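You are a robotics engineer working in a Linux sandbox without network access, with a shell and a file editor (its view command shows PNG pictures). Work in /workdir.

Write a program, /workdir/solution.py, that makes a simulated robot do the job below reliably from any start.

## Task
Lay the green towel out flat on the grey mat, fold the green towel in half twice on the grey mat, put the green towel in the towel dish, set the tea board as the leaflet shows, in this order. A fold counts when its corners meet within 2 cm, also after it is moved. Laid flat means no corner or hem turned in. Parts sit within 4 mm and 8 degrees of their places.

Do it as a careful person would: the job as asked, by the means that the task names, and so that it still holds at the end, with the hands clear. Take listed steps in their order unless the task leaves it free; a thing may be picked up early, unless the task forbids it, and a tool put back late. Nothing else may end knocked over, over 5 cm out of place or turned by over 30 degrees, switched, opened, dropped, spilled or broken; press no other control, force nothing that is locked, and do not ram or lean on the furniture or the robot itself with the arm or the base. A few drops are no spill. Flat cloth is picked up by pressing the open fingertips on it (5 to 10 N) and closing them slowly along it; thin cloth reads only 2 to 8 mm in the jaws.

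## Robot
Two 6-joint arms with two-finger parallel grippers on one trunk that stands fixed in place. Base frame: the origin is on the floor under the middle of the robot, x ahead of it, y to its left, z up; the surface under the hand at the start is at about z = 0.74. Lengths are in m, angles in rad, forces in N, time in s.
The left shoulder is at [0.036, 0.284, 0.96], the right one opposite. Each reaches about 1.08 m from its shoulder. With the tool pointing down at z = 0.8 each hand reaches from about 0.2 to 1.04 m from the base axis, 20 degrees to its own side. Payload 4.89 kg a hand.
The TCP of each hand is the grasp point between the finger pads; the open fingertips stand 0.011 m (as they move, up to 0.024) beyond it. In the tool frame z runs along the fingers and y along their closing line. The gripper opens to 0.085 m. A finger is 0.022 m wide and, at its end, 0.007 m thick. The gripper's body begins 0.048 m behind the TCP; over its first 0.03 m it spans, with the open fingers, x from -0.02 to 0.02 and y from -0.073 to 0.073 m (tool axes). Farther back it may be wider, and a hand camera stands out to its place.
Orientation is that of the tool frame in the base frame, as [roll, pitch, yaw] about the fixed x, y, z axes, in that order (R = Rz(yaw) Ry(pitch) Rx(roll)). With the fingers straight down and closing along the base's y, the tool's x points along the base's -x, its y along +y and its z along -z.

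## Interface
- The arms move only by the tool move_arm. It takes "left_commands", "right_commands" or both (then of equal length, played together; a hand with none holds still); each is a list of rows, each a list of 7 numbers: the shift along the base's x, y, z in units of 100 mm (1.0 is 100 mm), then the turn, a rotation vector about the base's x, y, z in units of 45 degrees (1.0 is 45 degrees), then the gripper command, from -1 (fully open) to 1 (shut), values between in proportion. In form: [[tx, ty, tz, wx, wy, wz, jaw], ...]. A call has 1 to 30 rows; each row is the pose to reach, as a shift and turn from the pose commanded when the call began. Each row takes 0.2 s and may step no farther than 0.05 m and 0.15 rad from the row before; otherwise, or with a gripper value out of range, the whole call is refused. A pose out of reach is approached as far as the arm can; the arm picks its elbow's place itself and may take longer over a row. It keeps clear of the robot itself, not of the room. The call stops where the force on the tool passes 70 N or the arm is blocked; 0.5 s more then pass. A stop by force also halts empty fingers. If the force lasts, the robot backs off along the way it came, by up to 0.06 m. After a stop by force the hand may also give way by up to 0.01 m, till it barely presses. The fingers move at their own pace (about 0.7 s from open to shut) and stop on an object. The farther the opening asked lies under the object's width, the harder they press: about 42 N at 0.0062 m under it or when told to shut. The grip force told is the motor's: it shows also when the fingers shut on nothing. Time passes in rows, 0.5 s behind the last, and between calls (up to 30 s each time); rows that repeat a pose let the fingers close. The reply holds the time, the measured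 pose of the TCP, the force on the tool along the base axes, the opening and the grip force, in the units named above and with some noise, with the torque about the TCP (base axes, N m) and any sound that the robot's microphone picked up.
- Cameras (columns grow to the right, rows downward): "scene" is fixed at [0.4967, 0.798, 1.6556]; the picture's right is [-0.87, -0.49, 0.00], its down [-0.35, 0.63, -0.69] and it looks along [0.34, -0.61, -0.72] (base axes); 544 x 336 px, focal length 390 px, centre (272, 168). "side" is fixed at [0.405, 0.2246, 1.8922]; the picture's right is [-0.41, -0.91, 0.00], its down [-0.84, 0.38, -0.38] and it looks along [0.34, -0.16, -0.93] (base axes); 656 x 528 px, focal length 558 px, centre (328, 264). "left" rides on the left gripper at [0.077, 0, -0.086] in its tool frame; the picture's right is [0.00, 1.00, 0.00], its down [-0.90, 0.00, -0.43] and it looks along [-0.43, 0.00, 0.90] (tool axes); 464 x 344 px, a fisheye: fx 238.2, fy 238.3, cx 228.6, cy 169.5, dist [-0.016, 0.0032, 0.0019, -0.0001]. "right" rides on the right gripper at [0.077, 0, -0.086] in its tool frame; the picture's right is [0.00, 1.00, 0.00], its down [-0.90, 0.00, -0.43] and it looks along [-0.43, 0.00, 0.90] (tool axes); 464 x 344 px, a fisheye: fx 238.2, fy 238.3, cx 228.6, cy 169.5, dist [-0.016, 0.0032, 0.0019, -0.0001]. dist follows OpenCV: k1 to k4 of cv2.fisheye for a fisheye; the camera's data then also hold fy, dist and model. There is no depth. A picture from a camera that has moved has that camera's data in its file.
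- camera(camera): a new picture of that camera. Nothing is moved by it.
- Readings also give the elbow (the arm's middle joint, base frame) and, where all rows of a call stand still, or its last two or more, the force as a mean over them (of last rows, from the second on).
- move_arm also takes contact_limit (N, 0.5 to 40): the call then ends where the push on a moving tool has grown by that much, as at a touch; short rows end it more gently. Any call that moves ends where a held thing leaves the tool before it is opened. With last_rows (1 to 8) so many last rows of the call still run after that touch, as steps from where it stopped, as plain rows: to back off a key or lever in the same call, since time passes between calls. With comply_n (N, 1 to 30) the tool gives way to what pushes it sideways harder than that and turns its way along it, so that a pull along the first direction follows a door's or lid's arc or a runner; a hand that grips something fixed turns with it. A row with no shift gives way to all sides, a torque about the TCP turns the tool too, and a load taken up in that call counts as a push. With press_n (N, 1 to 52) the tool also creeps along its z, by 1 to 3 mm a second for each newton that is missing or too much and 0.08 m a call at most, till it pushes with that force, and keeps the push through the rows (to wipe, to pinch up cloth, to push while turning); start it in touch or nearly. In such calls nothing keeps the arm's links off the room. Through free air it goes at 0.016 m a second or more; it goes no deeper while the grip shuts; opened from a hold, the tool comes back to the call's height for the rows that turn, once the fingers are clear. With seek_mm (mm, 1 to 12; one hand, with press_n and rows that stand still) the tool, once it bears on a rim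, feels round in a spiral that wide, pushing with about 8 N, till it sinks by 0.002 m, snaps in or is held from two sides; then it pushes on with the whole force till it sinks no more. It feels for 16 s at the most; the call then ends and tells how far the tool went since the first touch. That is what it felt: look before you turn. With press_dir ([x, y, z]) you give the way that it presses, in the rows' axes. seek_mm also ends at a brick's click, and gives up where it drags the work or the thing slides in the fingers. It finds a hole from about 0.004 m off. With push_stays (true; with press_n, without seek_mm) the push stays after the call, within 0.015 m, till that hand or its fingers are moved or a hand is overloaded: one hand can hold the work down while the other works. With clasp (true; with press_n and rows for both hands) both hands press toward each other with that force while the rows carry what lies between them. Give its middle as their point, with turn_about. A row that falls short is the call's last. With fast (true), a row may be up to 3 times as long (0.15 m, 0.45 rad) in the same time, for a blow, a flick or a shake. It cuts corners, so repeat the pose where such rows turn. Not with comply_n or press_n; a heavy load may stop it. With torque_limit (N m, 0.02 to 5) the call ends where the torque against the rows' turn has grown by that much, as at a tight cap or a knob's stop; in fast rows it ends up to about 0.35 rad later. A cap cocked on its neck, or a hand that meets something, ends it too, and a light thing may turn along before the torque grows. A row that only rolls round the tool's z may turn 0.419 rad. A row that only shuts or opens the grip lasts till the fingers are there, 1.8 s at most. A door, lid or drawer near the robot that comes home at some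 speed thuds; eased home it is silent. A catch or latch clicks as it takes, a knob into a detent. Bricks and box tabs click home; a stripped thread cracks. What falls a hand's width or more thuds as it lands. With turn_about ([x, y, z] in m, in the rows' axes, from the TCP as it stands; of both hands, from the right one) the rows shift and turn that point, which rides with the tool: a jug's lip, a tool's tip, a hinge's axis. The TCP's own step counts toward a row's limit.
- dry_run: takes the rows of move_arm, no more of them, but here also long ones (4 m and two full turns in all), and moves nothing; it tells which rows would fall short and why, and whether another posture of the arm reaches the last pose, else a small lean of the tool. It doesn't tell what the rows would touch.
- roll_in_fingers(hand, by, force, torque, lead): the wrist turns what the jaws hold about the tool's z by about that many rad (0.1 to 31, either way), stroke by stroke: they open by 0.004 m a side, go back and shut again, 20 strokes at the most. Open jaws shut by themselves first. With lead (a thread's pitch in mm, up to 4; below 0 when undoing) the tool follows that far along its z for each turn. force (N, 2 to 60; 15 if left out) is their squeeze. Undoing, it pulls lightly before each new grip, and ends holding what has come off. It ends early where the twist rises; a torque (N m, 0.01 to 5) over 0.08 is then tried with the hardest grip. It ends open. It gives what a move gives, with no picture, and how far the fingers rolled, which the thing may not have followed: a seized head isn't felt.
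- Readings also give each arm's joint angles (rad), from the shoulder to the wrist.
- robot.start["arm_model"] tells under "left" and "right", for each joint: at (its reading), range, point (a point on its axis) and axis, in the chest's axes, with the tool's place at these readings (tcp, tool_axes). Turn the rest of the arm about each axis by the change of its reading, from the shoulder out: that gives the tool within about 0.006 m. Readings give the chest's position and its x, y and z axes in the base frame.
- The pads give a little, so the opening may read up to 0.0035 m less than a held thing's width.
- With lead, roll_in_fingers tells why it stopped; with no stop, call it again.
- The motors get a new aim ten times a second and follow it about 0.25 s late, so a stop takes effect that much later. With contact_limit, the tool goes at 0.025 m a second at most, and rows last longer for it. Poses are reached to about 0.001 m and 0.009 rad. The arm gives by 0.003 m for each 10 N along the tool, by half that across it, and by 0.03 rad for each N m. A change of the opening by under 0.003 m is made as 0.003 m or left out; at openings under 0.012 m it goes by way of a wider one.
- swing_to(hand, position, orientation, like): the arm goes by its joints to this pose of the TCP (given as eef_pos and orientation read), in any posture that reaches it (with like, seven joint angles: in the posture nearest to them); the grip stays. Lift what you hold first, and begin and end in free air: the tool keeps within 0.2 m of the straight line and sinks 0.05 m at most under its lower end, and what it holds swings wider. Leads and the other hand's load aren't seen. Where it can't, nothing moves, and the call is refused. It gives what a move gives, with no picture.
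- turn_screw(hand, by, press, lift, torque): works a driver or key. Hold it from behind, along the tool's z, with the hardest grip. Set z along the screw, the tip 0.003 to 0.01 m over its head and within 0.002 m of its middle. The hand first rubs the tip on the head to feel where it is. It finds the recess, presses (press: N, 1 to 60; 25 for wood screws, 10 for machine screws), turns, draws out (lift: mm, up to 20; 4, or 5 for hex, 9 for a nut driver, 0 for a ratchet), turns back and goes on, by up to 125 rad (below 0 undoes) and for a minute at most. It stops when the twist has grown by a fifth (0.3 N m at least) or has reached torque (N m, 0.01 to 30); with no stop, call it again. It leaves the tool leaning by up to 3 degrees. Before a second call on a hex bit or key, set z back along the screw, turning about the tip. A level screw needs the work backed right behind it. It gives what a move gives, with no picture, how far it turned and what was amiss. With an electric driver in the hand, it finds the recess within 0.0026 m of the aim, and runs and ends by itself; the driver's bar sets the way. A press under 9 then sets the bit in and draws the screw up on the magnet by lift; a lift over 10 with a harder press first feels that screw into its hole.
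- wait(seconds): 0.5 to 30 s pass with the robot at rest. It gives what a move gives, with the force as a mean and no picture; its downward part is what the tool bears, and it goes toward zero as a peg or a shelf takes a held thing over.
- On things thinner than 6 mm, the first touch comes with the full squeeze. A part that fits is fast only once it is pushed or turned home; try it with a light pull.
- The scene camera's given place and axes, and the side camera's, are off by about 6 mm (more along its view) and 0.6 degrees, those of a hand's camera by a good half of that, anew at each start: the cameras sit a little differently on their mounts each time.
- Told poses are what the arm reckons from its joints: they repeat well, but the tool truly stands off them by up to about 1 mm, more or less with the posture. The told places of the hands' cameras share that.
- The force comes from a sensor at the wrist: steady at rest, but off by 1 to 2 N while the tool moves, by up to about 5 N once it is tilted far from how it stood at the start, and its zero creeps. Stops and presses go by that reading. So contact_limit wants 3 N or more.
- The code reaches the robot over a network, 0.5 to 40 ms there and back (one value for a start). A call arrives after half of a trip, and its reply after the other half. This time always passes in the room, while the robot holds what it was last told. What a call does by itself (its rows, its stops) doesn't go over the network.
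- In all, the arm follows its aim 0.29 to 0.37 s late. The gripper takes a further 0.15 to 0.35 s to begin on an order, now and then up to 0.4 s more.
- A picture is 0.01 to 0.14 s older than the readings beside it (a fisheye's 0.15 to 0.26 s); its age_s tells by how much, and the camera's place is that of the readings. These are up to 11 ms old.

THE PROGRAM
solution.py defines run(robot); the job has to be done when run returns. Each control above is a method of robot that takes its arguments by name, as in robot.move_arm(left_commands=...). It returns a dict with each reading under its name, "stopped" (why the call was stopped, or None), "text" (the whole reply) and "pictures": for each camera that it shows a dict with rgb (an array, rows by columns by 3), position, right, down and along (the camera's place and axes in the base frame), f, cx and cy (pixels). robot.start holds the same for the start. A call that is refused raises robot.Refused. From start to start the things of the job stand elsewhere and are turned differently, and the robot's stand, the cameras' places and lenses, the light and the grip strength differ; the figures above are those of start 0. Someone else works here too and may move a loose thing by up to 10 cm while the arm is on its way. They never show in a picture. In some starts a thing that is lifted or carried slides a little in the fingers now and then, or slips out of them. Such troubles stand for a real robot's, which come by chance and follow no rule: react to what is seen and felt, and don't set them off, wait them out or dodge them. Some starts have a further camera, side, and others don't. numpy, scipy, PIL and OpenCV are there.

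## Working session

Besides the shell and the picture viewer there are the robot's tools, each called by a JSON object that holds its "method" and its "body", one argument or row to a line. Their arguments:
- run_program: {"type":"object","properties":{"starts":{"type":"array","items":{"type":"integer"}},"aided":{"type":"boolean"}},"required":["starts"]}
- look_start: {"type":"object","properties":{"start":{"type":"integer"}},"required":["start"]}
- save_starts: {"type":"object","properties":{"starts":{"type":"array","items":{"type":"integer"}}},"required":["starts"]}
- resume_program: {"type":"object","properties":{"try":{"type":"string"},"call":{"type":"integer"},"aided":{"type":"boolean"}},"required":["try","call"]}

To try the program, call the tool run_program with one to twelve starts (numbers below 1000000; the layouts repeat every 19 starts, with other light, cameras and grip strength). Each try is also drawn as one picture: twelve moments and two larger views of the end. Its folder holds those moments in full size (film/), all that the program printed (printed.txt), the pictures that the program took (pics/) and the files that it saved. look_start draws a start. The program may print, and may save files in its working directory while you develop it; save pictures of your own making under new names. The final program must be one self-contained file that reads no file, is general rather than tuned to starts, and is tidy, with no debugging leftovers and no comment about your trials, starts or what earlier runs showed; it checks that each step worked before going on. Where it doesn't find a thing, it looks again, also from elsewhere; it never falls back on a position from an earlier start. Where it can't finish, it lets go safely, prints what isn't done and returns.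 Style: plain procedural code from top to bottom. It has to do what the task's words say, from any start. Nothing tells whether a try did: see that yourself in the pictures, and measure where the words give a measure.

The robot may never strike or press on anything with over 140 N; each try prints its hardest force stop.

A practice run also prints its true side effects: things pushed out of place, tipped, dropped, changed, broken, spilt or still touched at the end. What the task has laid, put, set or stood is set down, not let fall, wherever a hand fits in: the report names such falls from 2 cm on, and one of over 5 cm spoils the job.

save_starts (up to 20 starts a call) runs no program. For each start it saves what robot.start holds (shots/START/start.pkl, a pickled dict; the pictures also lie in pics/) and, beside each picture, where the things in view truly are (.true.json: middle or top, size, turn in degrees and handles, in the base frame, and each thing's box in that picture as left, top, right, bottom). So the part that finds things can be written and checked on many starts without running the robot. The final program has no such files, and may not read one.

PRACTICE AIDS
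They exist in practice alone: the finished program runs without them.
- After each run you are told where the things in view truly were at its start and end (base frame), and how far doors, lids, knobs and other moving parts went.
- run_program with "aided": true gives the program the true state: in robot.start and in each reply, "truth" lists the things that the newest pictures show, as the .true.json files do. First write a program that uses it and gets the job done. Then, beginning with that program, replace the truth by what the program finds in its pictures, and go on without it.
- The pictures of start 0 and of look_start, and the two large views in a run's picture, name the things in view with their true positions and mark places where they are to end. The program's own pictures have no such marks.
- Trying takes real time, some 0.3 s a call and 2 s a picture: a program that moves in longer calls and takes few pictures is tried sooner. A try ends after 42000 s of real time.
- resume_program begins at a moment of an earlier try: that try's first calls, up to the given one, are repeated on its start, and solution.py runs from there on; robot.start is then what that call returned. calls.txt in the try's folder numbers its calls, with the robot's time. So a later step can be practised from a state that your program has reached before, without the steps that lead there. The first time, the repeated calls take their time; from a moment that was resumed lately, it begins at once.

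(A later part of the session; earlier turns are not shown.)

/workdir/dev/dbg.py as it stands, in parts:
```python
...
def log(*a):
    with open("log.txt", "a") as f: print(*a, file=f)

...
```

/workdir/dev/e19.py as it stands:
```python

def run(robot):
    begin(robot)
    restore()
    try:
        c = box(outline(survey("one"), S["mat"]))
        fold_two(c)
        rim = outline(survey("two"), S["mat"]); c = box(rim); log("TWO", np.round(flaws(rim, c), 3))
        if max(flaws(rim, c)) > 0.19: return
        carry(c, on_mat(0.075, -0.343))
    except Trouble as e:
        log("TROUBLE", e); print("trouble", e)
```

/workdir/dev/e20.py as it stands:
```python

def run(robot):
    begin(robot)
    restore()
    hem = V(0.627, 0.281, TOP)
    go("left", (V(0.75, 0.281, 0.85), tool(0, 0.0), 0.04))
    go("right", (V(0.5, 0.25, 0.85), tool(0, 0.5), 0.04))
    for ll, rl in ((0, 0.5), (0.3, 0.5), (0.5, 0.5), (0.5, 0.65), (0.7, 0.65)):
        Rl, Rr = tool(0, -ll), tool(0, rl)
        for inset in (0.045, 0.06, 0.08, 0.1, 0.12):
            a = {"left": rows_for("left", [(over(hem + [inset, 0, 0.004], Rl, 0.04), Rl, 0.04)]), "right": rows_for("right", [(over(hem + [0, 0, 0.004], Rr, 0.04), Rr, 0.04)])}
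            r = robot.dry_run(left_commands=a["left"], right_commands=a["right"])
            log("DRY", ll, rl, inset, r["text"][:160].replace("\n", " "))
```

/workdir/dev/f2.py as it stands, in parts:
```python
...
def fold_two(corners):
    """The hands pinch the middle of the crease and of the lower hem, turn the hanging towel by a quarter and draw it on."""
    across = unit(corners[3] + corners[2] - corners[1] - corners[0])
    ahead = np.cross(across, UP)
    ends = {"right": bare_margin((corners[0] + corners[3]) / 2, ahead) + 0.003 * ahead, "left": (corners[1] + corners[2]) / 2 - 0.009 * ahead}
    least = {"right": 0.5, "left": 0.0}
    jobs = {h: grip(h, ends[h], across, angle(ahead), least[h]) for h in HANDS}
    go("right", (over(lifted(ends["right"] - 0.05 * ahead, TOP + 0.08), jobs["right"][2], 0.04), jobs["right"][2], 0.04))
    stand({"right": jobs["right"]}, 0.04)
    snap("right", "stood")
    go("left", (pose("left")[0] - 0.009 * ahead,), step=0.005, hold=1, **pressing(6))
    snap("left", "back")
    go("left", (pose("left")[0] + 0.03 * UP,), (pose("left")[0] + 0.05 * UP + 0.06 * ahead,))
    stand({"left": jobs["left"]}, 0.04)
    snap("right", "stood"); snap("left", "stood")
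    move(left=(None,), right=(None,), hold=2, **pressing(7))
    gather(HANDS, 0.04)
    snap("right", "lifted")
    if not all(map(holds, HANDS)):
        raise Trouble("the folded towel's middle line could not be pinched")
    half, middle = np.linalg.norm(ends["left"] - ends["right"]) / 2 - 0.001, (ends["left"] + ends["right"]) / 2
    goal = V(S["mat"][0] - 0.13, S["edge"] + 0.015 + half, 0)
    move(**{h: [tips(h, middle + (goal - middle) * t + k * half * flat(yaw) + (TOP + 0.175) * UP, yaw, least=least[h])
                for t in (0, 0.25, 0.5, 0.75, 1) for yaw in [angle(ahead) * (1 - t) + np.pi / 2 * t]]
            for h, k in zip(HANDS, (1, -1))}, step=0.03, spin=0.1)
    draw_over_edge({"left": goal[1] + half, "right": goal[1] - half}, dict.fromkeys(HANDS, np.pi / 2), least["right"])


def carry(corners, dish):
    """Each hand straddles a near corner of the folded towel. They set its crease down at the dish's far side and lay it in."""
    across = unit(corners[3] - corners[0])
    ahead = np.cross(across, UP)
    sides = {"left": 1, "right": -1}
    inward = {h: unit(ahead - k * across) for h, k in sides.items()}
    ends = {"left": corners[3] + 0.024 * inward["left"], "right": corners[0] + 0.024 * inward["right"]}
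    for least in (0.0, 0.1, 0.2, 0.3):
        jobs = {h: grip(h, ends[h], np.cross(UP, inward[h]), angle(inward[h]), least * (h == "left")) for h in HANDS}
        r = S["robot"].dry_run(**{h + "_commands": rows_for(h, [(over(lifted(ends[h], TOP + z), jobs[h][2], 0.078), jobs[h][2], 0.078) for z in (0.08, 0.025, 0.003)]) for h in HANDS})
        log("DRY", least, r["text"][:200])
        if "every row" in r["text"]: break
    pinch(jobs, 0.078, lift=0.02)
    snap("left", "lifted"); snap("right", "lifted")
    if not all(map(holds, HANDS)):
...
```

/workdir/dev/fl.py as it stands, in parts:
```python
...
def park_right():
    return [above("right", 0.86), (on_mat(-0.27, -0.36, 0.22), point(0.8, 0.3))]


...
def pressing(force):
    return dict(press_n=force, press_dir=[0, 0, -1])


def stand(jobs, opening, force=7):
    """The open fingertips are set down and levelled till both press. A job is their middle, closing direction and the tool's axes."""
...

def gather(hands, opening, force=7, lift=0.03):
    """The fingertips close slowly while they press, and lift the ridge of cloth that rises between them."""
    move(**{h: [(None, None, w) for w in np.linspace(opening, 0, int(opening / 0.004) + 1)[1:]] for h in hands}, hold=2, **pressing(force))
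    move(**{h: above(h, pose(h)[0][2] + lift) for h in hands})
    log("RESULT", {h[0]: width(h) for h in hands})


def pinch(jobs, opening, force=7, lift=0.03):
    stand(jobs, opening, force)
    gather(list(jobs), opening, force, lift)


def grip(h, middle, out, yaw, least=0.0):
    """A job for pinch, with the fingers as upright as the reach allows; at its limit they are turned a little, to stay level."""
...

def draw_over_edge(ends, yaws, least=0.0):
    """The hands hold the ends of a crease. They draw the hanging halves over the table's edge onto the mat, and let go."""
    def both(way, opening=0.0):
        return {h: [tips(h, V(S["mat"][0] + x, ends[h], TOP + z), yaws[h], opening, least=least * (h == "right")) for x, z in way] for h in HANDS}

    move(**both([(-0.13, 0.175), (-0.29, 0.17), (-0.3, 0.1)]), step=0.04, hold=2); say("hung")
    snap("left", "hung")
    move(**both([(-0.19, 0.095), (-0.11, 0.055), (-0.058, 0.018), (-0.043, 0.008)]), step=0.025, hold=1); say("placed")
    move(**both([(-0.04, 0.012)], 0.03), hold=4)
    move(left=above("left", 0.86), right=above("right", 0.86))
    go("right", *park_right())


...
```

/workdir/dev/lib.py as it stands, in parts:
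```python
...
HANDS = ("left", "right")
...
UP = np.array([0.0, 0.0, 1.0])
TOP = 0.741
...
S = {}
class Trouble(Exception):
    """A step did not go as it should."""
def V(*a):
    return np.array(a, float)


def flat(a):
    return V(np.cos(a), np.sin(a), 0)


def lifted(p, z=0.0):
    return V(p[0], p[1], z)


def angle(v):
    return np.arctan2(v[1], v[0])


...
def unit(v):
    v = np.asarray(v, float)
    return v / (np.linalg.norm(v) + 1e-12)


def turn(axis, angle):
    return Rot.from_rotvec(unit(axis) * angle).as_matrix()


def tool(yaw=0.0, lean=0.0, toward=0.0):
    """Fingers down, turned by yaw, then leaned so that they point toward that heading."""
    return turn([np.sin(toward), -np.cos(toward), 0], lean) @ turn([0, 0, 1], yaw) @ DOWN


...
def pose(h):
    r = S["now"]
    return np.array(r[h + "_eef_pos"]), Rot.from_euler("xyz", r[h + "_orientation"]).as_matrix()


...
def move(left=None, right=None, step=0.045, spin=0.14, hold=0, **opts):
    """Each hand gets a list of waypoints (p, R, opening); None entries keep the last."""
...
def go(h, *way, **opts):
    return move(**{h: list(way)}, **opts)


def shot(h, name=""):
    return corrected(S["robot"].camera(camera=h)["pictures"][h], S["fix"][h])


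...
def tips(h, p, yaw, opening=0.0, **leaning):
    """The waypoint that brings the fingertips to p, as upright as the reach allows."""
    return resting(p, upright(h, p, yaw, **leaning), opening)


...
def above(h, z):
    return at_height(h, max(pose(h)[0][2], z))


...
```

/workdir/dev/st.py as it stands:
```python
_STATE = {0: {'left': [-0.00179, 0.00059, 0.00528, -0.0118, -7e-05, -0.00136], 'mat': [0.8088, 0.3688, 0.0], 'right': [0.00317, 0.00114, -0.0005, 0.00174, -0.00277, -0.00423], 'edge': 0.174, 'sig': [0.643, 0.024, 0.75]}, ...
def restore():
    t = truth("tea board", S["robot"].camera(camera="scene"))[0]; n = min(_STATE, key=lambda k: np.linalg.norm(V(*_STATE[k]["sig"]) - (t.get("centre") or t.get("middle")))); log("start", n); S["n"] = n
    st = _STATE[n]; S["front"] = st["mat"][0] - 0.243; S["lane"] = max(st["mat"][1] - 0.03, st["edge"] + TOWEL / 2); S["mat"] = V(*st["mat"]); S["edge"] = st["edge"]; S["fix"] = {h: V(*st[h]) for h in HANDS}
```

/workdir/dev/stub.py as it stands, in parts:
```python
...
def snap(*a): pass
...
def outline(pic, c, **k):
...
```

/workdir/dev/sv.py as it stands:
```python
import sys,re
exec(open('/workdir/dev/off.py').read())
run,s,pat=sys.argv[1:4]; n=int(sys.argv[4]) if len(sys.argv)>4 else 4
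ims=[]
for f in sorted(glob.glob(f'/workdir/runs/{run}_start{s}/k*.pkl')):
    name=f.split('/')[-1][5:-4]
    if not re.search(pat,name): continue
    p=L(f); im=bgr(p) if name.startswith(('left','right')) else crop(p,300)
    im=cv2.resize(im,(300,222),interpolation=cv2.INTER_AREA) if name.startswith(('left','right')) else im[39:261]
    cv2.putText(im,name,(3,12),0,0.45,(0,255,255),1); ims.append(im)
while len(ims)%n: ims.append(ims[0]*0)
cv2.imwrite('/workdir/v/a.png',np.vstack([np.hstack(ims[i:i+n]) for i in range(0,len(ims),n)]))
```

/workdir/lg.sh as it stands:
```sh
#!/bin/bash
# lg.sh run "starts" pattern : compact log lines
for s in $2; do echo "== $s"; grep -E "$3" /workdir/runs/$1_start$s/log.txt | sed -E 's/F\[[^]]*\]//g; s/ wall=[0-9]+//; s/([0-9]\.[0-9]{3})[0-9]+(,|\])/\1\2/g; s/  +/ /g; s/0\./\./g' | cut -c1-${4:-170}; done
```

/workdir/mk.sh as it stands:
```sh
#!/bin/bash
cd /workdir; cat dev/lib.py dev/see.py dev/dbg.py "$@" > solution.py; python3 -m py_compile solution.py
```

{"method": "resume_program", "body": {
  "try": "038_start0",
  "call": 115,
  "aided": true
}}

```text
start 0: the program ran to its end; ended at 345 s after 60 calls; force stops 0; side effects: none; picture: runs/054_start0/film.png
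truly, at the start (base frame, m): green towel middle [0.973, -0.197, 0.758], its own corners [[0.983, -0.15, 0.741], [1.053, -0.249, 0.766], [0.984, -0.303, 0.741], [0.864, -0.089, 0.741]], 32% lying open; grey mat top [0.81, 0.37, 0.741], turned -90.0 degrees; towel dish top [0.885, 0.027, 0.744], turned -90.0 degrees; tea board middle [0.643, 0.024, 0.75], turned 92.0 degrees; clay teapot middle [0.761, -0.162, 0.766], turned -94.0 degrees; tea strainer middle [0.716, -0.289, 0.759], turned -172.0 degrees; teapot lid middle [0.779, -0.257, 0.756], turned -94.0 degrees; tasting cup middle [0.653, -0.111, 0.757], turned 87.0 degrees; tasting cup middle [0.642, -0.185, 0.757], turned -84.0 degrees; tasting cup middle [0.64, -0.26, 0.757], turned -64.0 degrees; leaflet middle [0.57, -0.447, 0.873], turned 0.0 degrees; brown sugar jar middle [0.605, -0.605, 0.807], turned 0.0 degrees; syrup stand middle [0.77, -0.65, 0.764], turned 0.0 degrees; pump collar middle [0.495, -0.63, 0.755], turned 0.0 degrees; honey jar middle [0.935, -0.605, 0.807], turned 0.0 degrees
truly, at the end (base frame, m): green towel middle [0.895, 0.033, 0.751], its own corners [[0.826, -0.044, 0.745], [0.82, -0.048, 0.745], [0.817, -0.039, 0.752], [0.917, 0.042, 0.745]], 26% lying open; grey mat top [0.81, 0.37, 0.741], turned -90.0 degrees; towel dish top [0.885, 0.027, 0.744], turned -90.0 degrees; tea board middle [0.643, 0.024, 0.75], turned 92.0 degrees; clay teapot middle [0.761, -0.162, 0.766], turned -94.0 degrees; tea strainer middle [0.716, -0.289, 0.759], turned -172.0 degrees; teapot lid middle [0.779, -0.257, 0.756], turned -94.0 degrees; tasting cup middle [0.653, -0.111, 0.757], turned 87.0 degrees; tasting cup middle [0.642, -0.185, 0.757], turned -84.0 degrees; tasting cup middle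 [0.64, -0.26, 0.757], turned -64.0 degrees; towel dish middle [0.885, 0.027, 0.75], turned -90.0 degrees; leaflet middle [1.139, 0.0, 0.873], turned -90.0 degrees
```

```bash
cd /workdir && ./lg.sh 054 0 'towel (lifted|hung|two|dish|carr)|hem|share|RESULT|TWO|TROUB|STOP|INF|DRY' 250; rm -f v/a.png; python3 dev/sv.py 054 0 'back|lifted|two|carried|laying|dish' 4
```

```text
== 0
 hem .001 .0088
 hem .0088 .0086
 share r -1.16 F6.4 rise.0 z.7478 lean.50
 share r -1.07 F5.3 rise.6 z.7475 lean.50
 share r -.64 F6.5 rise1.2 z.7473 lean.50
 share r -.32 F6.5 rise1.6 z.7473 lean.50
 share l -.43 F5.9 rise.0 z.7427 lean.00
RESULT {'l': .002, 'r': .0029}
 towel lifted open .45 own [[.628, .199, .742], [.625, .477, .742], [.631, .474, .745], [.622, .213, .743]] top .794 spread .278 k9
 towel hung open .09 own [[.514, .194, .696], [.514, .185, .697], [.494, .207, .704], [.521, .197, .705]] top .86 spread .031 k10
 towel two open .27 own [[.627, .191, .742], [.625, .182, .743], [.628, .196, .75], [.64, .192, .742]] top .769 spread .018 k11
TWO [.162 .168 .018]
DRY .0 every row is in reach
 share l -.11 F7.2 rise.0 z.7410 lean.00 r -.03 F6.9 rise.0 z.7417 lean.00
RESULT {'l': .004, 'r': .0032}
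 towel lifted open .21 own [[.639, .196, .762], [.636, .195, .76], [.638, .195, .773], [.637, .197, .746]] top .793 spread .027 k12
 towel lifted open .21 own [[.639, .196, .762], [.636, .195, .76], [.638, .195, .773], [.637, .197, .746]] top .793 spread .027 k13
 towel carried open .13 own [[.966, -.037, .891], [.964, -.038, .887], [.962, -.041, .901], [.947, .065, .797]] top .924 spread .149 k14
 towel carried open .13 own [[.966, -.037, .891], [.964, -.038, .887], [.962, -.041, .901], [.945, .066, .797]] top .924 spread .150 k15
 towel dish_placed open .21 own [[.832, -.036, .756], [.83, -.037, .753], [.829, -.039, .767], [.917, .042, .745]] top .791 spread .122 k16
 towel dish_placed open .21 own [[.832, -.036, .756], [.83, -.037, .753], [.829, -.039, .767], [.917, .042, .745]] top .791 spread .122 k17
 towel dish open .26 own [[.826, -.044, .745], [.82, -.048, .745], [.817, -.039, .752], [.917, .042, .745]] top .773 spread .132 k18
```

View /workdir/v/a.png

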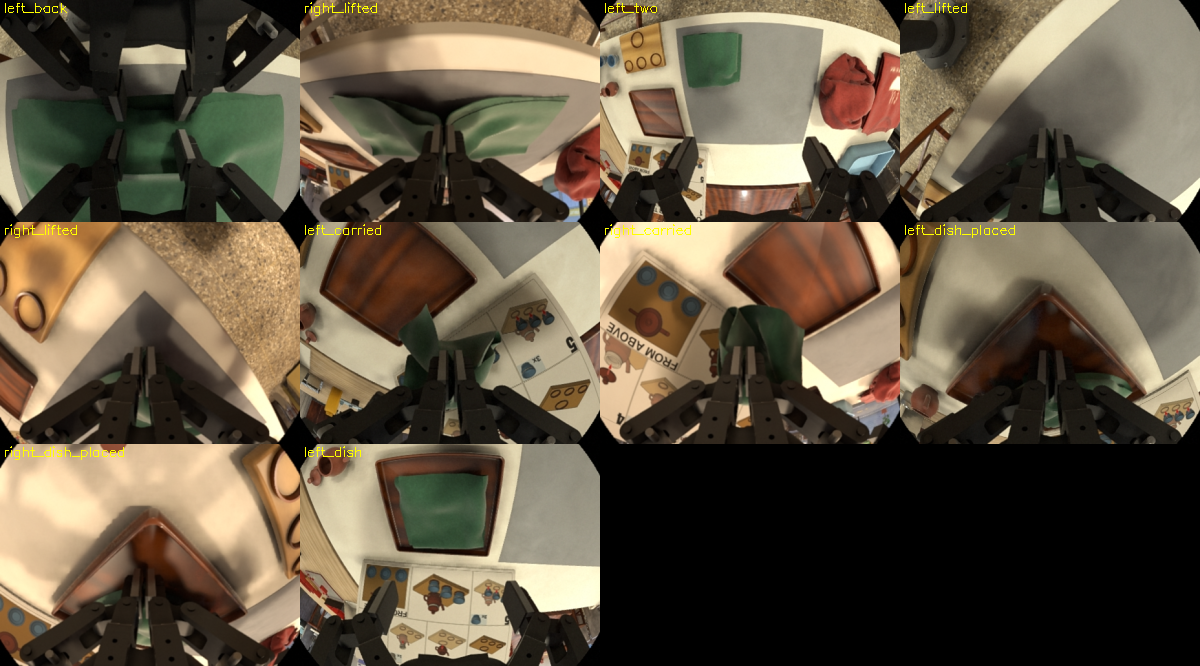

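```bash
cd /workdir && cat > dev/f3.py <<'EOF'
def straddle(ends, inward):
    """Each hand sets its fingers beside the two edges of a corner and closes them on all its layers."""
    pinch({h: grip(h, ends[h], np.cross(UP, inward[h]), angle(inward[h])) for h in HANDS}, 0.084, lift=0.02)


def fold_two(corners):
    """The hands lift the strip by its right end, lay its other end down there and bring the held one back onto it."""
    across = unit(corners[3] + corners[2] - corners[1] - corners[0])
    ahead = np.cross(across, UP)
    sides = {"left": 1, "right": -1}
    inward = {h: unit(across - k * ahead) for h, k in sides.items()}
    ends = {"left": corners[1] + 0.027 * inward["left"], "right": corners[0] + 0.027 * inward["right"]}
    straddle(ends, inward)
    snap("left", "lifted"); snap("right", "lifted")
    if not all(map(holds, HANDS)):
        raise Trouble("the folded towel's end could not be pinched")
    half, middle = np.linalg.norm(ends["left"] - ends["right"]) / 2, (ends["left"] + ends["right"]) / 2

    def both(way, yaw=0.0, opening=0.0):
        return {h: [tips(h, lifted(p + k * half * flat(yaw), TOP + z), yaw + np.pi / 2 + k * np.pi / 4, opening, level=0.3) for p, z in way] for h, k in sides.items()}

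    def at(*way):
        return [(V(S["mat"][0] - 0.115, S["edge"] + y, 0), z) for y, z in way]

    move(**both([(middle + 0.03 * across, 0.12), (middle + 0.08 * across, 0.24)] + at((0.04, 0.33), (-0.045, 0.33))), step=0.035, hold=4)
    snap("left", "hung")
    move(**both(at((-0.04, 0.305), (0.0, 0.285), (0.13, 0.16), (0.15, 0.135))), step=0.02, hold=2)
    rim = outline(shot("left", "tail"), S["mat"])
    tail = [lifted(rim[np.argmax(rim @ flat(a)[:2])]) for a in (-2.1, -1.05)]
    log("TAIL", np.round(tail, 3))
    yaw, middle = angle(tail[1] - tail[0]), (tail[0] + tail[1]) / 2
    across = flat(yaw + np.pi / 2)
    move(**both([(middle + y * across, z) for y, z in ((0.11, 0.11), (0.05, 0.055), (0.022, 0.02), (0.016, 0.006))], yaw), step=0.018, hold=1)
    snap("left", "placed")
    move(**{h: (None, None, 0.035) for h in HANDS}, hold=4)
    move(left=above("left", 0.86), right=above("right", 0.86))
    go("right", *park_right())


def carry(corners, dish):
    """Each hand straddles a near corner of the folded towel. They set its crease down at the dish's far side and lay it in."""
    across = unit(corners[3] - corners[0])
    ahead = np.cross(across, UP)
    sides = {"left": 1, "right": -1}
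    inward = {h: unit(ahead - k * across) for h, k in sides.items()}
    ends = {"left": corners[3] + 0.028 * inward["left"], "right": corners[0] + 0.028 * inward["right"]}
    straddle(ends, inward)
    snap("left", "lifted"); snap("right", "lifted")
    if not all(map(holds, HANDS)):
        raise Trouble("the folded towel could not be pinched")
    half, middle = np.linalg.norm(ends["left"] - ends["right"]) / 2, (ends["left"] + ends["right"]) / 2

    def both(way, opening=0.0):
        return {h: [tips(h, lifted(p, TOP + z) + [0, k * half, 0], -k * np.pi / 4, opening, level=0.3) for p, z in way] for h, k in sides.items()}

    def at(*way):
        return [(dish + [x, 0, 0], z) for x, z in way]

    move(**both([(middle + 0.06 * ahead, 0.1), (middle + 0.11 * ahead, 0.175)] + at((0.07, 0.175), (0.07, 0.14))), step=0.025, hold=2)
    snap("left", "carried"); snap("right", "carried")
    move(**both(at((0.06, 0.12), (0.005, 0.07), (-0.045, 0.022), (-0.062, 0.008))), step=0.018, hold=1)
    snap("left", "dish_placed")
    move(**{h: (None, None, 0.035) for h in HANDS}, hold=4)
    move(left=above("left", 0.86), right=above("right", 0.86))
    go("right", *park_right())
    go("left", (lifted(dish, 0.94) + [-0.03, 0.04, 0], tool(0, 0.35, -0.3), 0.085), hold=2)
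    snap("left", "dish")
EOF
./mk.sh dev/fl.py dev/f3.py dev/st.py dev/e19.py
```

```text
(no output)
```

{"method": "resume_program", "body": {
  "try": "038_start0",
  "call": 115,
  "aided": true
}}

```text
start 0: the program ran to its end; ended at 249 s after 4 calls; force stops 0; side effects: none; picture: runs/055_start0/film.png
truly, at the start (base frame, m): green towel middle [0.973, -0.197, 0.758], its own corners [[0.983, -0.15, 0.741], [1.053, -0.249, 0.766], [0.984, -0.303, 0.741], [0.864, -0.089, 0.741]], 32% lying open; grey mat top [0.81, 0.37, 0.741], turned -90.0 degrees; towel dish top [0.885, 0.027, 0.744], turned -90.0 degrees; tea board middle [0.643, 0.024, 0.75], turned 92.0 degrees; clay teapot middle [0.761, -0.162, 0.766], turned -94.0 degrees; tea strainer middle [0.716, -0.289, 0.759], turned -172.0 degrees; teapot lid middle [0.779, -0.257, 0.756], turned -94.0 degrees; tasting cup middle [0.653, -0.111, 0.757], turned 87.0 degrees; tasting cup middle [0.642, -0.185, 0.757], turned -84.0 degrees; tasting cup middle [0.64, -0.26, 0.757], turned -64.0 degrees; leaflet middle [0.57, -0.447, 0.873], turned 0.0 degrees; brown sugar jar middle [0.605, -0.605, 0.807], turned 0.0 degrees; syrup stand middle [0.77, -0.65, 0.764], turned 0.0 degrees; pump collar middle [0.495, -0.63, 0.755], turned 0.0 degrees; honey jar middle [0.935, -0.605, 0.807], turned 0.0 degrees
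truly, at the end (base frame, m): green towel middle [0.701, 0.34, 0.743], its own corners [[0.638, 0.177, 0.742], [0.626, 0.493, 0.742], [0.626, 0.499, 0.745], [0.628, 0.184, 0.742]], 51% lying open; grey mat top [0.81, 0.37, 0.741], turned -90.0 degrees; towel dish top [0.885, 0.027, 0.744], turned -90.0 degrees; tea board middle [0.643, 0.024, 0.75], turned 92.0 degrees; clay teapot middle [0.761, -0.162, 0.766], turned -94.0 degrees; tea strainer middle [0.716, -0.289, 0.759], turned -172.0 degrees; teapot lid middle [0.779, -0.257, 0.756], turned -94.0 degrees; tasting cup middle [0.653, -0.111, 0.757], turned 87.0 degrees; tasting cup middle [0.642, -0.185, 0.757], turned -84.0 degrees; tasting cup middle [0.64, -0.26, 0.757], turned -64.0 degrees; towel dish middle [0.885, 0.027, 0.75], turned -90.0 degrees
trouble stopped in row 15 (left hand): the arm was blocked (arm near the other arm); the commanded pose is now the measured one
```

```bash
cd /workdir && ./lg.sh 055 0 'towel (lifted|hung|two|dish|carr|tail|placed)|hem|share|RESULT|TWO|TROUB|STOP|INF|TAIL|^ \[' 250; rm -f v/a.png; python3 dev/sv.py 055 0 'hung|tail|placed|lifted|two|carried|laying|dish' 4
```

```text
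== 0
STOPPED t=249.3 stopped in row 15 (left hand): the arm was blocked (arm near | l [.744, .238, .895] w=.0851 | r [.612, .153, .863] w=.0774 left hand out of reach, approached as far as the arm can: row 15 (row 15: the arm would meet the other arm; sho
TROUBLE stopped in row 15 (left hand): the arm was blocked (arm near the other arm); the commanded pose is now the measured oneTraceback (most recent call last):
  File "/workdir/dev/sv.py", line 12, in <module>
    cv2.imwrite('/workdir/v/a.png',np.vstack([np.hstack(ims[i:i+n]) for i in range(0,len(ims),n)]))
                                   ~~~~~~~~~^^^^^^^^^^^^^^^^^^^^^^^^^^^^^^^^^^^^^^^^^^^^^^^^^^^^^^
    return _nx.concatenate(arrs, 0, dtype=dtype, casting=casting)
           ~~~~~~~~~~~~~~~^^^^^^^^^^^^^^^^^^^^^^^^^^^^^^^^^^^^^^^
ValueError: need at least one array to concatenate
```

View /workdir/v/a.png

```text
The path /workdir/v/a.png does not exist. Please provide a valid path.
```

```bash
cd /workdir && python3 - <<'EOF'
s=open('dev/f3.py').read()
s=s.replace('''def straddle(ends, inward):
    """Each hand sets its fingers beside the two edges of a corner and closes them on all its layers."""
    pinch({h: grip(h, ends[h], np.cross(UP, inward[h]), angle(inward[h])) for h in HANDS}, 0.084, lift=0.02)
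''','''def straddle(ends, inward, hands, lift=0.02):
    """Each hand sets its fingers beside the two edges of a corner and closes them on all its layers."""
    pinch({h: grip(h, ends[h], np.cross(UP, inward[h]), angle(inward[h])) for h in hands}, 0.084, lift=lift)
''')
s=s.replace('''    straddle(ends, inward)
    snap("left", "lifted"); snap("right", "lifted")
    if not all(map(holds, HANDS)):
        raise Trouble("the folded towel's end''','''    least = {"left": 0.0, "right": 0.45}
    go("left", tips("left", lifted(ends["left"], TOP + 0.15) + [0.05, 0.12, 0], angle(inward["left"]), 0.084))
    straddle(ends, inward, ["right"], 0.004)
    go("right", tips("right", lifted(ends["right"], TOP + 0.005), angle(inward["right"]), least=0.45))
    snap("left", "first")
    straddle(ends, inward, ["left"], 0.01)
    snap("left", "lifted"); snap("right", "lifted")
    if not all(map(holds, HANDS)):
        raise Trouble("the folded towel's end''')
s=s.replace("opening, level=0.3) for p, z in way] for h, k in sides.items()}\n\n    def at(*way):\n        return [(V(","opening, least=least[h]) for p, z in way] for h, k in sides.items()}\n\n    def at(*way):\n        return [(V(")
s=s.replace("    straddle(ends, inward)\n","    straddle(ends, inward, HANDS)\n")
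open('dev/f3.py','w').write(s)
EOF
./mk.sh dev/fl.py dev/f3.py dev/st.py dev/e19.py && grep -n "least\[h\]" dev/f3.py | cut -c1-80
```

```text
25:        return {h: [tips(h, lifted(p + k * half * flat(yaw), TOP + z), yaw + 
```

{"method": "resume_program", "body": {
  "try": "038_start0",
  "call": 115,
  "aided": true
}}

```text
start 0: the program ran to its end; ended at 334 s after 41 calls; force stops 0; side effects: tea cloth is still touched; picture: runs/056_start0/film.png
truly, at the start (base frame, m): green towel middle [0.973, -0.197, 0.758], its own corners [[0.983, -0.15, 0.741], [1.053, -0.249, 0.766], [0.984, -0.303, 0.741], [0.864, -0.089, 0.741]], 32% lying open; grey mat top [0.81, 0.37, 0.741], turned -90.0 degrees; towel dish top [0.885, 0.027, 0.744], turned -90.0 degrees; tea board middle [0.643, 0.024, 0.75], turned 92.0 degrees; clay teapot middle [0.761, -0.162, 0.766], turned -94.0 degrees; tea strainer middle [0.716, -0.289, 0.759], turned -172.0 degrees; teapot lid middle [0.779, -0.257, 0.756], turned -94.0 degrees; tasting cup middle [0.653, -0.111, 0.757], turned 87.0 degrees; tasting cup middle [0.642, -0.185, 0.757], turned -84.0 degrees; tasting cup middle [0.64, -0.26, 0.757], turned -64.0 degrees; leaflet middle [0.57, -0.447, 0.873], turned 0.0 degrees; brown sugar jar middle [0.605, -0.605, 0.807], turned 0.0 degrees; syrup stand middle [0.77, -0.65, 0.764], turned 0.0 degrees; pump collar middle [0.495, -0.63, 0.755], turned 0.0 degrees; honey jar middle [0.935, -0.605, 0.807], turned 0.0 degrees
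truly, at the end (base frame, m): green towel middle [0.711, 0.283, 0.754], its own corners [[0.643, 0.217, 0.742], [0.696, 0.181, 0.744], [0.616, 0.257, 0.742], [0.643, 0.209, 0.742]], 24% lying open; grey mat top [0.81, 0.37, 0.741], turned -90.0 degrees; towel dish top [0.885, 0.027, 0.744], turned -90.0 degrees; tea board middle [0.643, 0.024, 0.75], turned 92.0 degrees; clay teapot middle [0.761, -0.162, 0.766], turned -94.0 degrees; tea strainer middle [0.716, -0.289, 0.759], turned -172.0 degrees; teapot lid middle [0.779, -0.257, 0.756], turned -94.0 degrees; tasting cup middle [0.653, -0.111, 0.757], turned 87.0 degrees; tasting cup middle [0.642, -0.185, 0.757], turned -84.0 degrees; tasting cup middle [0.64, -0.26, 0.757], turned -64.0 degrees; towel dish middle [0.885, 0.027, 0.75], turned -90.0 degrees; red staff t-shirt middle [0.787, 0.693, 0.786], its own corners (two of the hem, then the upper outer ends) [[0.829, 0.792, 0.742], [0.811, 0.76, 0.741], [0.747, 0.79, 0.77], [0.761, 0.79, 0.744]], the middle of its top edge [0.765, 0.635, 0.818], 12% lying open
trouble the folded towel could not be pinched
```

```bash
cd /workdir && ./lg.sh 056 0 'towel (first|lifted|hung|two|dish|carr|tail|placed)|hem|share|RESULT|TWO|TROUB|STOP|INF|TAIL|^ \[' 250; rm -f v/a.png; python3 dev/sv.py 056 0 'first|hung|tail|placed|lifted|two|carried|laying|dish' 4
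```

```text
== 0
 share r .30 F6.4 rise.0 z.7416 lean.00
RESULT {'r': .0029}
 towel first open .46 own [[.635, .196, .748], [.626, .493, .742], [.621, .49, .744], [.639, .2, .764]] top .773 spread .297 k2
 share l .51 F6.8 rise.0 z.7410 lean.00
RESULT {'l': .0026}
 towel lifted open .44 own [[.635, .196, .748], [.627, .493, .742], [.623, .489, .744], [.638, .2, .764]] top .778 spread .297 k3
 towel lifted open .44 own [[.635, .196, .748], [.627, .493, .742], [.623, .489, .744], [.638, .2, .764]] top .778 spread .297 k4
 towel hung open .09 own [[.63, .126, 1.072], [.675, .126, .782], [.611, .137, .819], [.634, .13, 1.089]] top 1.099 spread .310 k5
 towel tail open .28 own [[.631, .321, .876], [.693, .183, .742], [.616, .232, .742], [.634, .325, .893]] top .904 spread .216 k6
TAIL [[.691 .186 . ]
 [.772 .219 . ]]
 towel placed open .26 own [[.668, .19, .749], [.697, .18, .743], [.616, .232, .742], [.67, .194, .765]] top .783 spread .096 k7
 towel two open .27 own [[.661, .191, .742], [.696, .18, .743], [.615, .232, .742], [.669, .185, .744]] top .785 spread .096 k8
TWO [.181 .17 .041]
 share l -.11 F11.7 rise.0 z.7413 lean.01 r -.28 F3.9 rise.0 z.7422 lean.01
 share l .00 F.4 rise.1 z.7414 lean.00 r -.74 F6.4 rise.2 z.7421 lean.01
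 share l .26 F-.3 rise.1 z.7415 lean.00 r -.67 F7.3 rise.6 z.7420 lean.00
 share l -.20 F6.6 rise.1 z.7414 lean.00 r -.19 F7.0 rise1.0 z.7421 lean.01
RESULT {'l': .001, 'r': .0}
 towel lifted open .24 own [[.643, .217, .742], [.696, .181, .744], [.616, .257, .742], [.643, .209, .742]] top .794 spread .110 k9
 towel lifted open .24 own [[.643, .217, .742], [.696, .181, .744], [.616, .257, .742], [.643, .209, .742]] top .794 spread .110 k10
TROUBLE the folded towel could not be pinched
```

View /workdir/v/a.png

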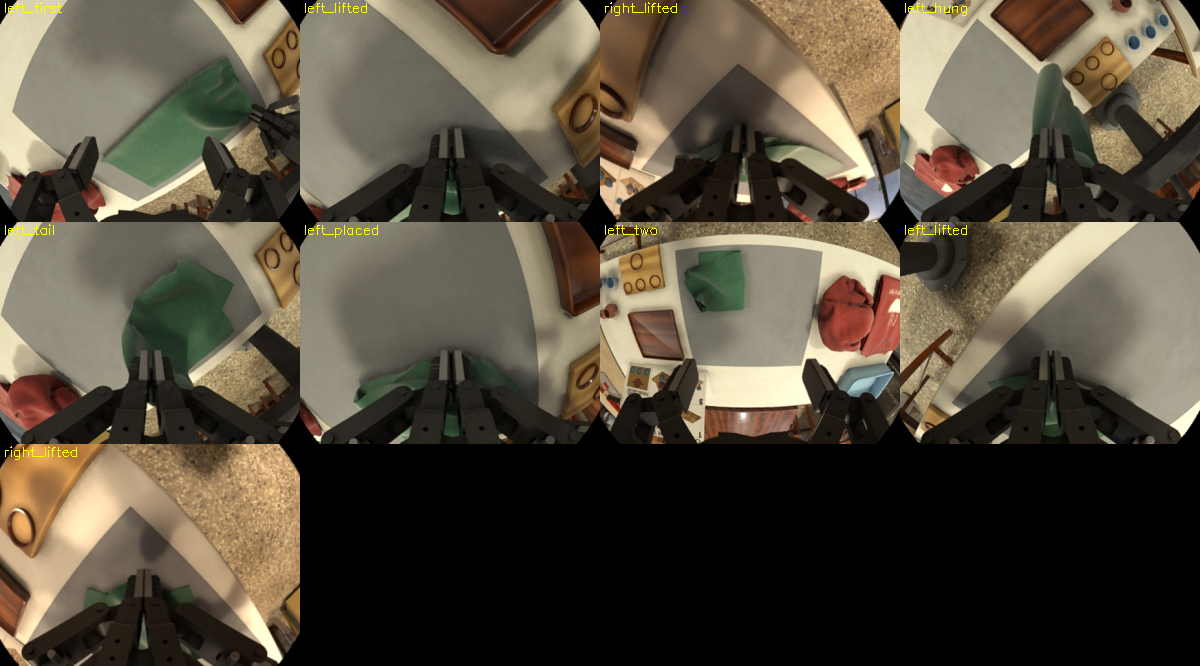

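```bash
cd /workdir && mv dev/f3.py dev/e16.py dev/e17.py dev/e18.py dev/e20.py dev/e15.py dev/old/ && python3 - <<'EOF'
s=open('dev/fl.py').read()
s=s.replace('''def gather(hands, opening, force=7, lift=0.03):
    """The fingertips close slowly while they press, and lift the ridge of cloth that rises between them."""
    move(**{h: [(None, None, w) for w in np.linspace(opening, 0, int(opening / 0.004) + 1)[1:]] for h in hands}, hold=2, **pressing(force))
''','''def gather(hands, opening, force=7, lift=0.03, advance=None):
    """The fingertips close slowly while they press, at first advancing, and lift the ridge of cloth that rises between them."""
    move(**{h: [(pose(h)[0] + (advance[h] * min(1, (opening - w) / 0.02) if advance else 0), None, w)
                for w in np.linspace(opening, 0, int(opening / 0.004) + 1)[1:]] for h in hands}, hold=2, **pressing(force))
''')
s=s.replace("def draw_over_edge(ends, yaws, least=0.0):","def draw_over_edge(ends, yaws, least=0.0, sweep=False):")
s=s.replace('''    move(**both([(-0.04, 0.012)], 0.03), hold=4)
''','''    move(**both([(-0.04, 0.008 if sweep else 0.012)], 0.03), hold=4)
    if sweep:
        snap("left", "opened")
        move(**both([(-0.02, 0.0065), (0.0, 0.0065)], 0.03), step=0.008, hold=1)
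''')
open('dev/fl.py','w').write(s)
s=open('dev/f2.py').read()
s=s.replace('dict.fromkeys(HANDS, np.pi / 2), least["right"])','dict.fromkeys(HANDS, np.pi / 2), least["right"], True)')
a=s.index('    ends = {"left": corners[3] + 0.024');b=s.index('    snap("left", "lifted"); snap("right", "lifted")',a)
s=s[:a]+'''    ends = {"left": corners[3] + 0.028 * inward["left"], "right": corners[0] + 0.028 * inward["right"]}
    stand({h: grip(h, ends[h], np.cross(UP, inward[h]), angle(inward[h])) for h in HANDS}, 0.084)
    advance = {"left": 0.0 * inward["left"], "right": 0.01 * inward["right"]}
    gather(HANDS, 0.084, lift=0.02, advance=advance)
    ends = {h: ends[h] + advance[h] for h in HANDS}
'''+s[b:]
s=s.replace('''    half, middle = np.linalg.norm(ends["left"] - ends["right"]) / 2, (ends["left"] + ends["right"]) / 2

    def both(way, opening=0.0):
        return {h: [tips(h, lifted(p, TOP + z) + [0, k * half, 0], -k * np.pi / 4, opening, level=0.3, least=0.25) for p, z in way] for h, k in sides.items()}
''','''    middle = (corners[0] + corners[3]) / 2 + 0.022 * ahead
    held = {h: turn(UP, -angle(ahead)) @ (ends[h] - middle) for h in HANDS}

    def both(way, opening=0.0):
        return {h: [tips(h, lifted(p, TOP + z) + held[h], -k * np.pi / 4, opening, level=0.3) for p, z in way] for h, k in sides.items()}
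''')
open('dev/f2.py','w').write(s)
EOF
./mk.sh dev/fl.py dev/f2.py dev/st.py dev/e19.py
```

```text
(no output)
```

{"method": "resume_program", "body": {
  "try": "038_start0",
  "call": 115,
  "aided": true
}}

```text
start 0: the program ran to its end; ended at 336 s after 59 calls; force stops 0; side effects: none; picture: runs/057_start0/film.png
truly, at the start (base frame, m): green towel middle [0.973, -0.197, 0.758], its own corners [[0.983, -0.15, 0.741], [1.053, -0.249, 0.766], [0.984, -0.303, 0.741], [0.864, -0.089, 0.741]], 32% lying open; grey mat top [0.81, 0.37, 0.741], turned -90.0 degrees; towel dish top [0.885, 0.027, 0.744], turned -90.0 degrees; tea board middle [0.643, 0.024, 0.75], turned 92.0 degrees; clay teapot middle [0.761, -0.162, 0.766], turned -94.0 degrees; tea strainer middle [0.716, -0.289, 0.759], turned -172.0 degrees; teapot lid middle [0.779, -0.257, 0.756], turned -94.0 degrees; tasting cup middle [0.653, -0.111, 0.757], turned 87.0 degrees; tasting cup middle [0.642, -0.185, 0.757], turned -84.0 degrees; tasting cup middle [0.64, -0.26, 0.757], turned -64.0 degrees; leaflet middle [0.57, -0.447, 0.873], turned 0.0 degrees; brown sugar jar middle [0.605, -0.605, 0.807], turned 0.0 degrees; syrup stand middle [0.77, -0.65, 0.764], turned 0.0 degrees; pump collar middle [0.495, -0.63, 0.755], turned 0.0 degrees; honey jar middle [0.935, -0.605, 0.807], turned 0.0 degrees
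truly, at the end (base frame, m): green towel middle [0.883, 0.029, 0.752], its own corners [[0.811, -0.048, 0.751], [0.815, -0.045, 0.753], [0.817, -0.04, 0.757], [0.829, -0.046, 0.745]], 24% lying open; grey mat top [0.81, 0.37, 0.741], turned -90.0 degrees; towel dish top [0.885, 0.027, 0.744], turned -90.0 degrees; tea board middle [0.643, 0.024, 0.75], turned 92.0 degrees; clay teapot middle [0.761, -0.162, 0.766], turned -94.0 degrees; tea strainer middle [0.716, -0.289, 0.759], turned -172.0 degrees; teapot lid middle [0.779, -0.257, 0.756], turned -94.0 degrees; tasting cup middle [0.653, -0.111, 0.757], turned 87.0 degrees; tasting cup middle [0.642, -0.185, 0.757], turned -84.0 degrees; tasting cup middle [0.64, -0.26, 0.757], turned -64.0 degrees; towel dish middle [0.885, 0.027, 0.75], turned -90.0 degrees; leaflet middle [1.139, 0.0, 0.873], turned -90.0 degrees
```

```bash
cd /workdir && ./lg.sh 057 0 'towel (opened|lifted|hung|two|dish|carr|tail|placed)|hem|share|RESULT|TWO|TROUB|STOP|INF' 250; rm -f v/a.png; python3 dev/sv.py 057 0 'opened|placed|lifted|two|carried|laying|dish' 4
```

```text
== 0
 hem .001 .0088
 hem .0088 .0086
 share r -.69 F5.7 rise.0 z.7479 lean.50
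 share r -.61 F5.5 rise.4 z.7475 lean.50
 share r -.52 F5.7 rise.8 z.7475 lean.50
 share l -.15 F5.9 rise.0 z.7427 lean.00
RESULT {'l': .002, 'r': .0026}
 towel lifted open .45 own [[.626, .2, .742], [.624, .478, .742], [.631, .475, .745], [.62, .214, .743]] top .792 spread .278 k9
 towel hung open .09 own [[.505, .189, .697], [.505, .179, .698], [.499, .2, .705], [.516, .195, .708]] top .859 spread .023 k10
 towel opened open .26 own [[.626, .188, .742], [.625, .179, .743], [.629, .193, .749], [.643, .186, .742]] top .768 spread .019 k11
 towel two open .26 own [[.626, .189, .743], [.628, .188, .744], [.636, .2, .75], [.643, .186, .742]] top .772 spread .018 k12
TWO [.164 .164 .016]
 share l -.12 F7.8 rise.0 z.7409 lean.00 r -.07 F7.5 rise.0 z.7417 lean.00
RESULT {'l': .005, 'r': .0045}
 towel lifted open .19 own [[.643, .199, .771], [.644, .203, .77], [.647, .205, .783], [.652, .209, .758]] top .797 spread .026 k13
 towel lifted open .19 own [[.643, .199, .771], [.644, .203, .77], [.647, .205, .783], [.652, .209, .759]] top .797 spread .025 k14
 towel carried open .1 own [[.96, -.036, .895], [.962, -.032, .894], [.959, -.033, .908], [.973, -.023, .888]] top .934 spread .026 k15
 towel carried open .1 own [[.96, -.036, .895], [.962, -.032, .894], [.959, -.033, .908], [.973, -.023, .888]] top .934 spread .026 k16
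 towel dish_placed open .19 own [[.822, -.037, .762], [.823, -.033, .76], [.825, -.031, .774], [.83, -.027, .749]] top .789 spread .026 k17
 towel dish_placed open .19 own [[.822, -.037, .762], [.823, -.033, .76], [.825, -.031, .774], [.83, -.027, .749]] top .789 spread .026 k18
 towel dish open .24 own [[.811, -.048, .751], [.815, -.045, .753], [.817, -.04, .757], [.829, -.046, .745]] top .768 spread .019 k19
```

View /workdir/v/a.png

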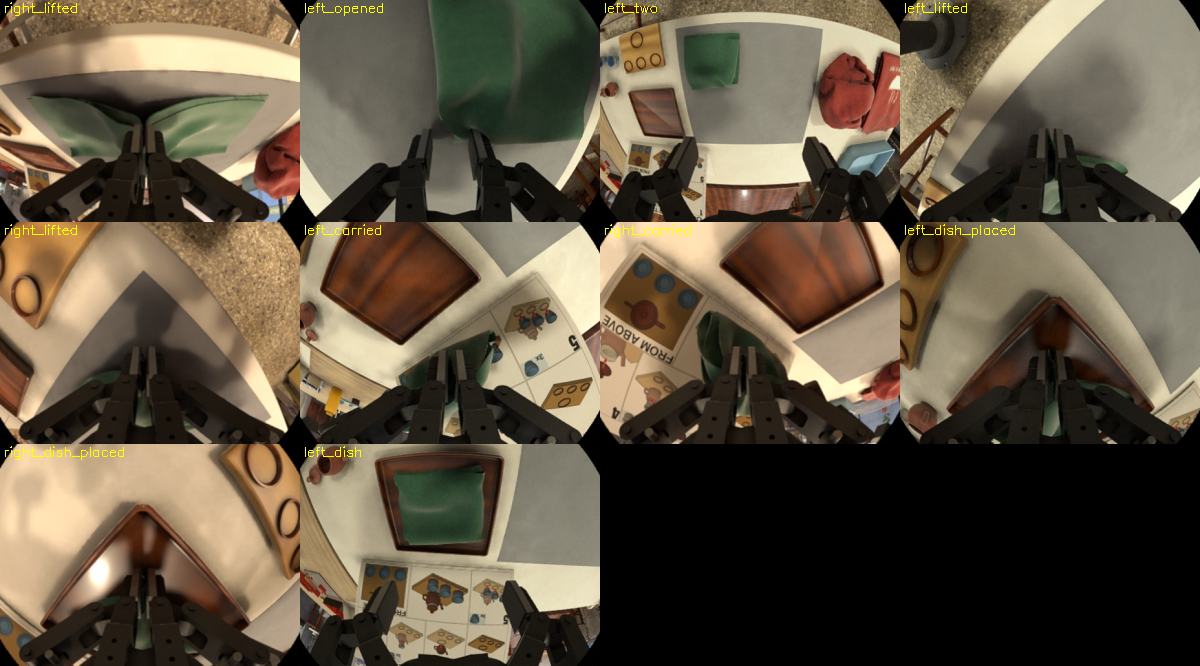

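```bash
cd /workdir && rm -f v/a.png && python3 - <<'EOF'
import pickle,glob,cv2,numpy as np
rows=[]
for d in ('052_start16','057_start0'):
    fs=[f for f in sorted(glob.glob(f'runs/{d}/k*.pkl')) if any(k in f for k in ('right_stood','left_back','left_tugged','right_lifted'))]
    fs=[f for f in fs if int(f.split('/k')[1][:3])<10][-4:]
    ims=[]
    for f in fs:
        p=pickle.load(open(f,'rb')); im=p['rgb'][:,:,::-1].astype(np.float32)
        c=im[130:290,130:330] if 'right' in f else im[100:260,130:330]
        c=np.clip((c/255)**0.6*300,0,255).astype(np.uint8)
        c=cv2.resize(c,None,fx=2,fy=2,interpolation=cv2.INTER_CUBIC); cv2.putText(c,f.split('/')[-1][:-4],(2,14),0,0.5,(0,255,255)); ims.append(c)
    rows.append(np.hstack(ims))
cv2.imwrite('v/a.png',np.vstack(rows))
EOF
```

```text
(no output)
```

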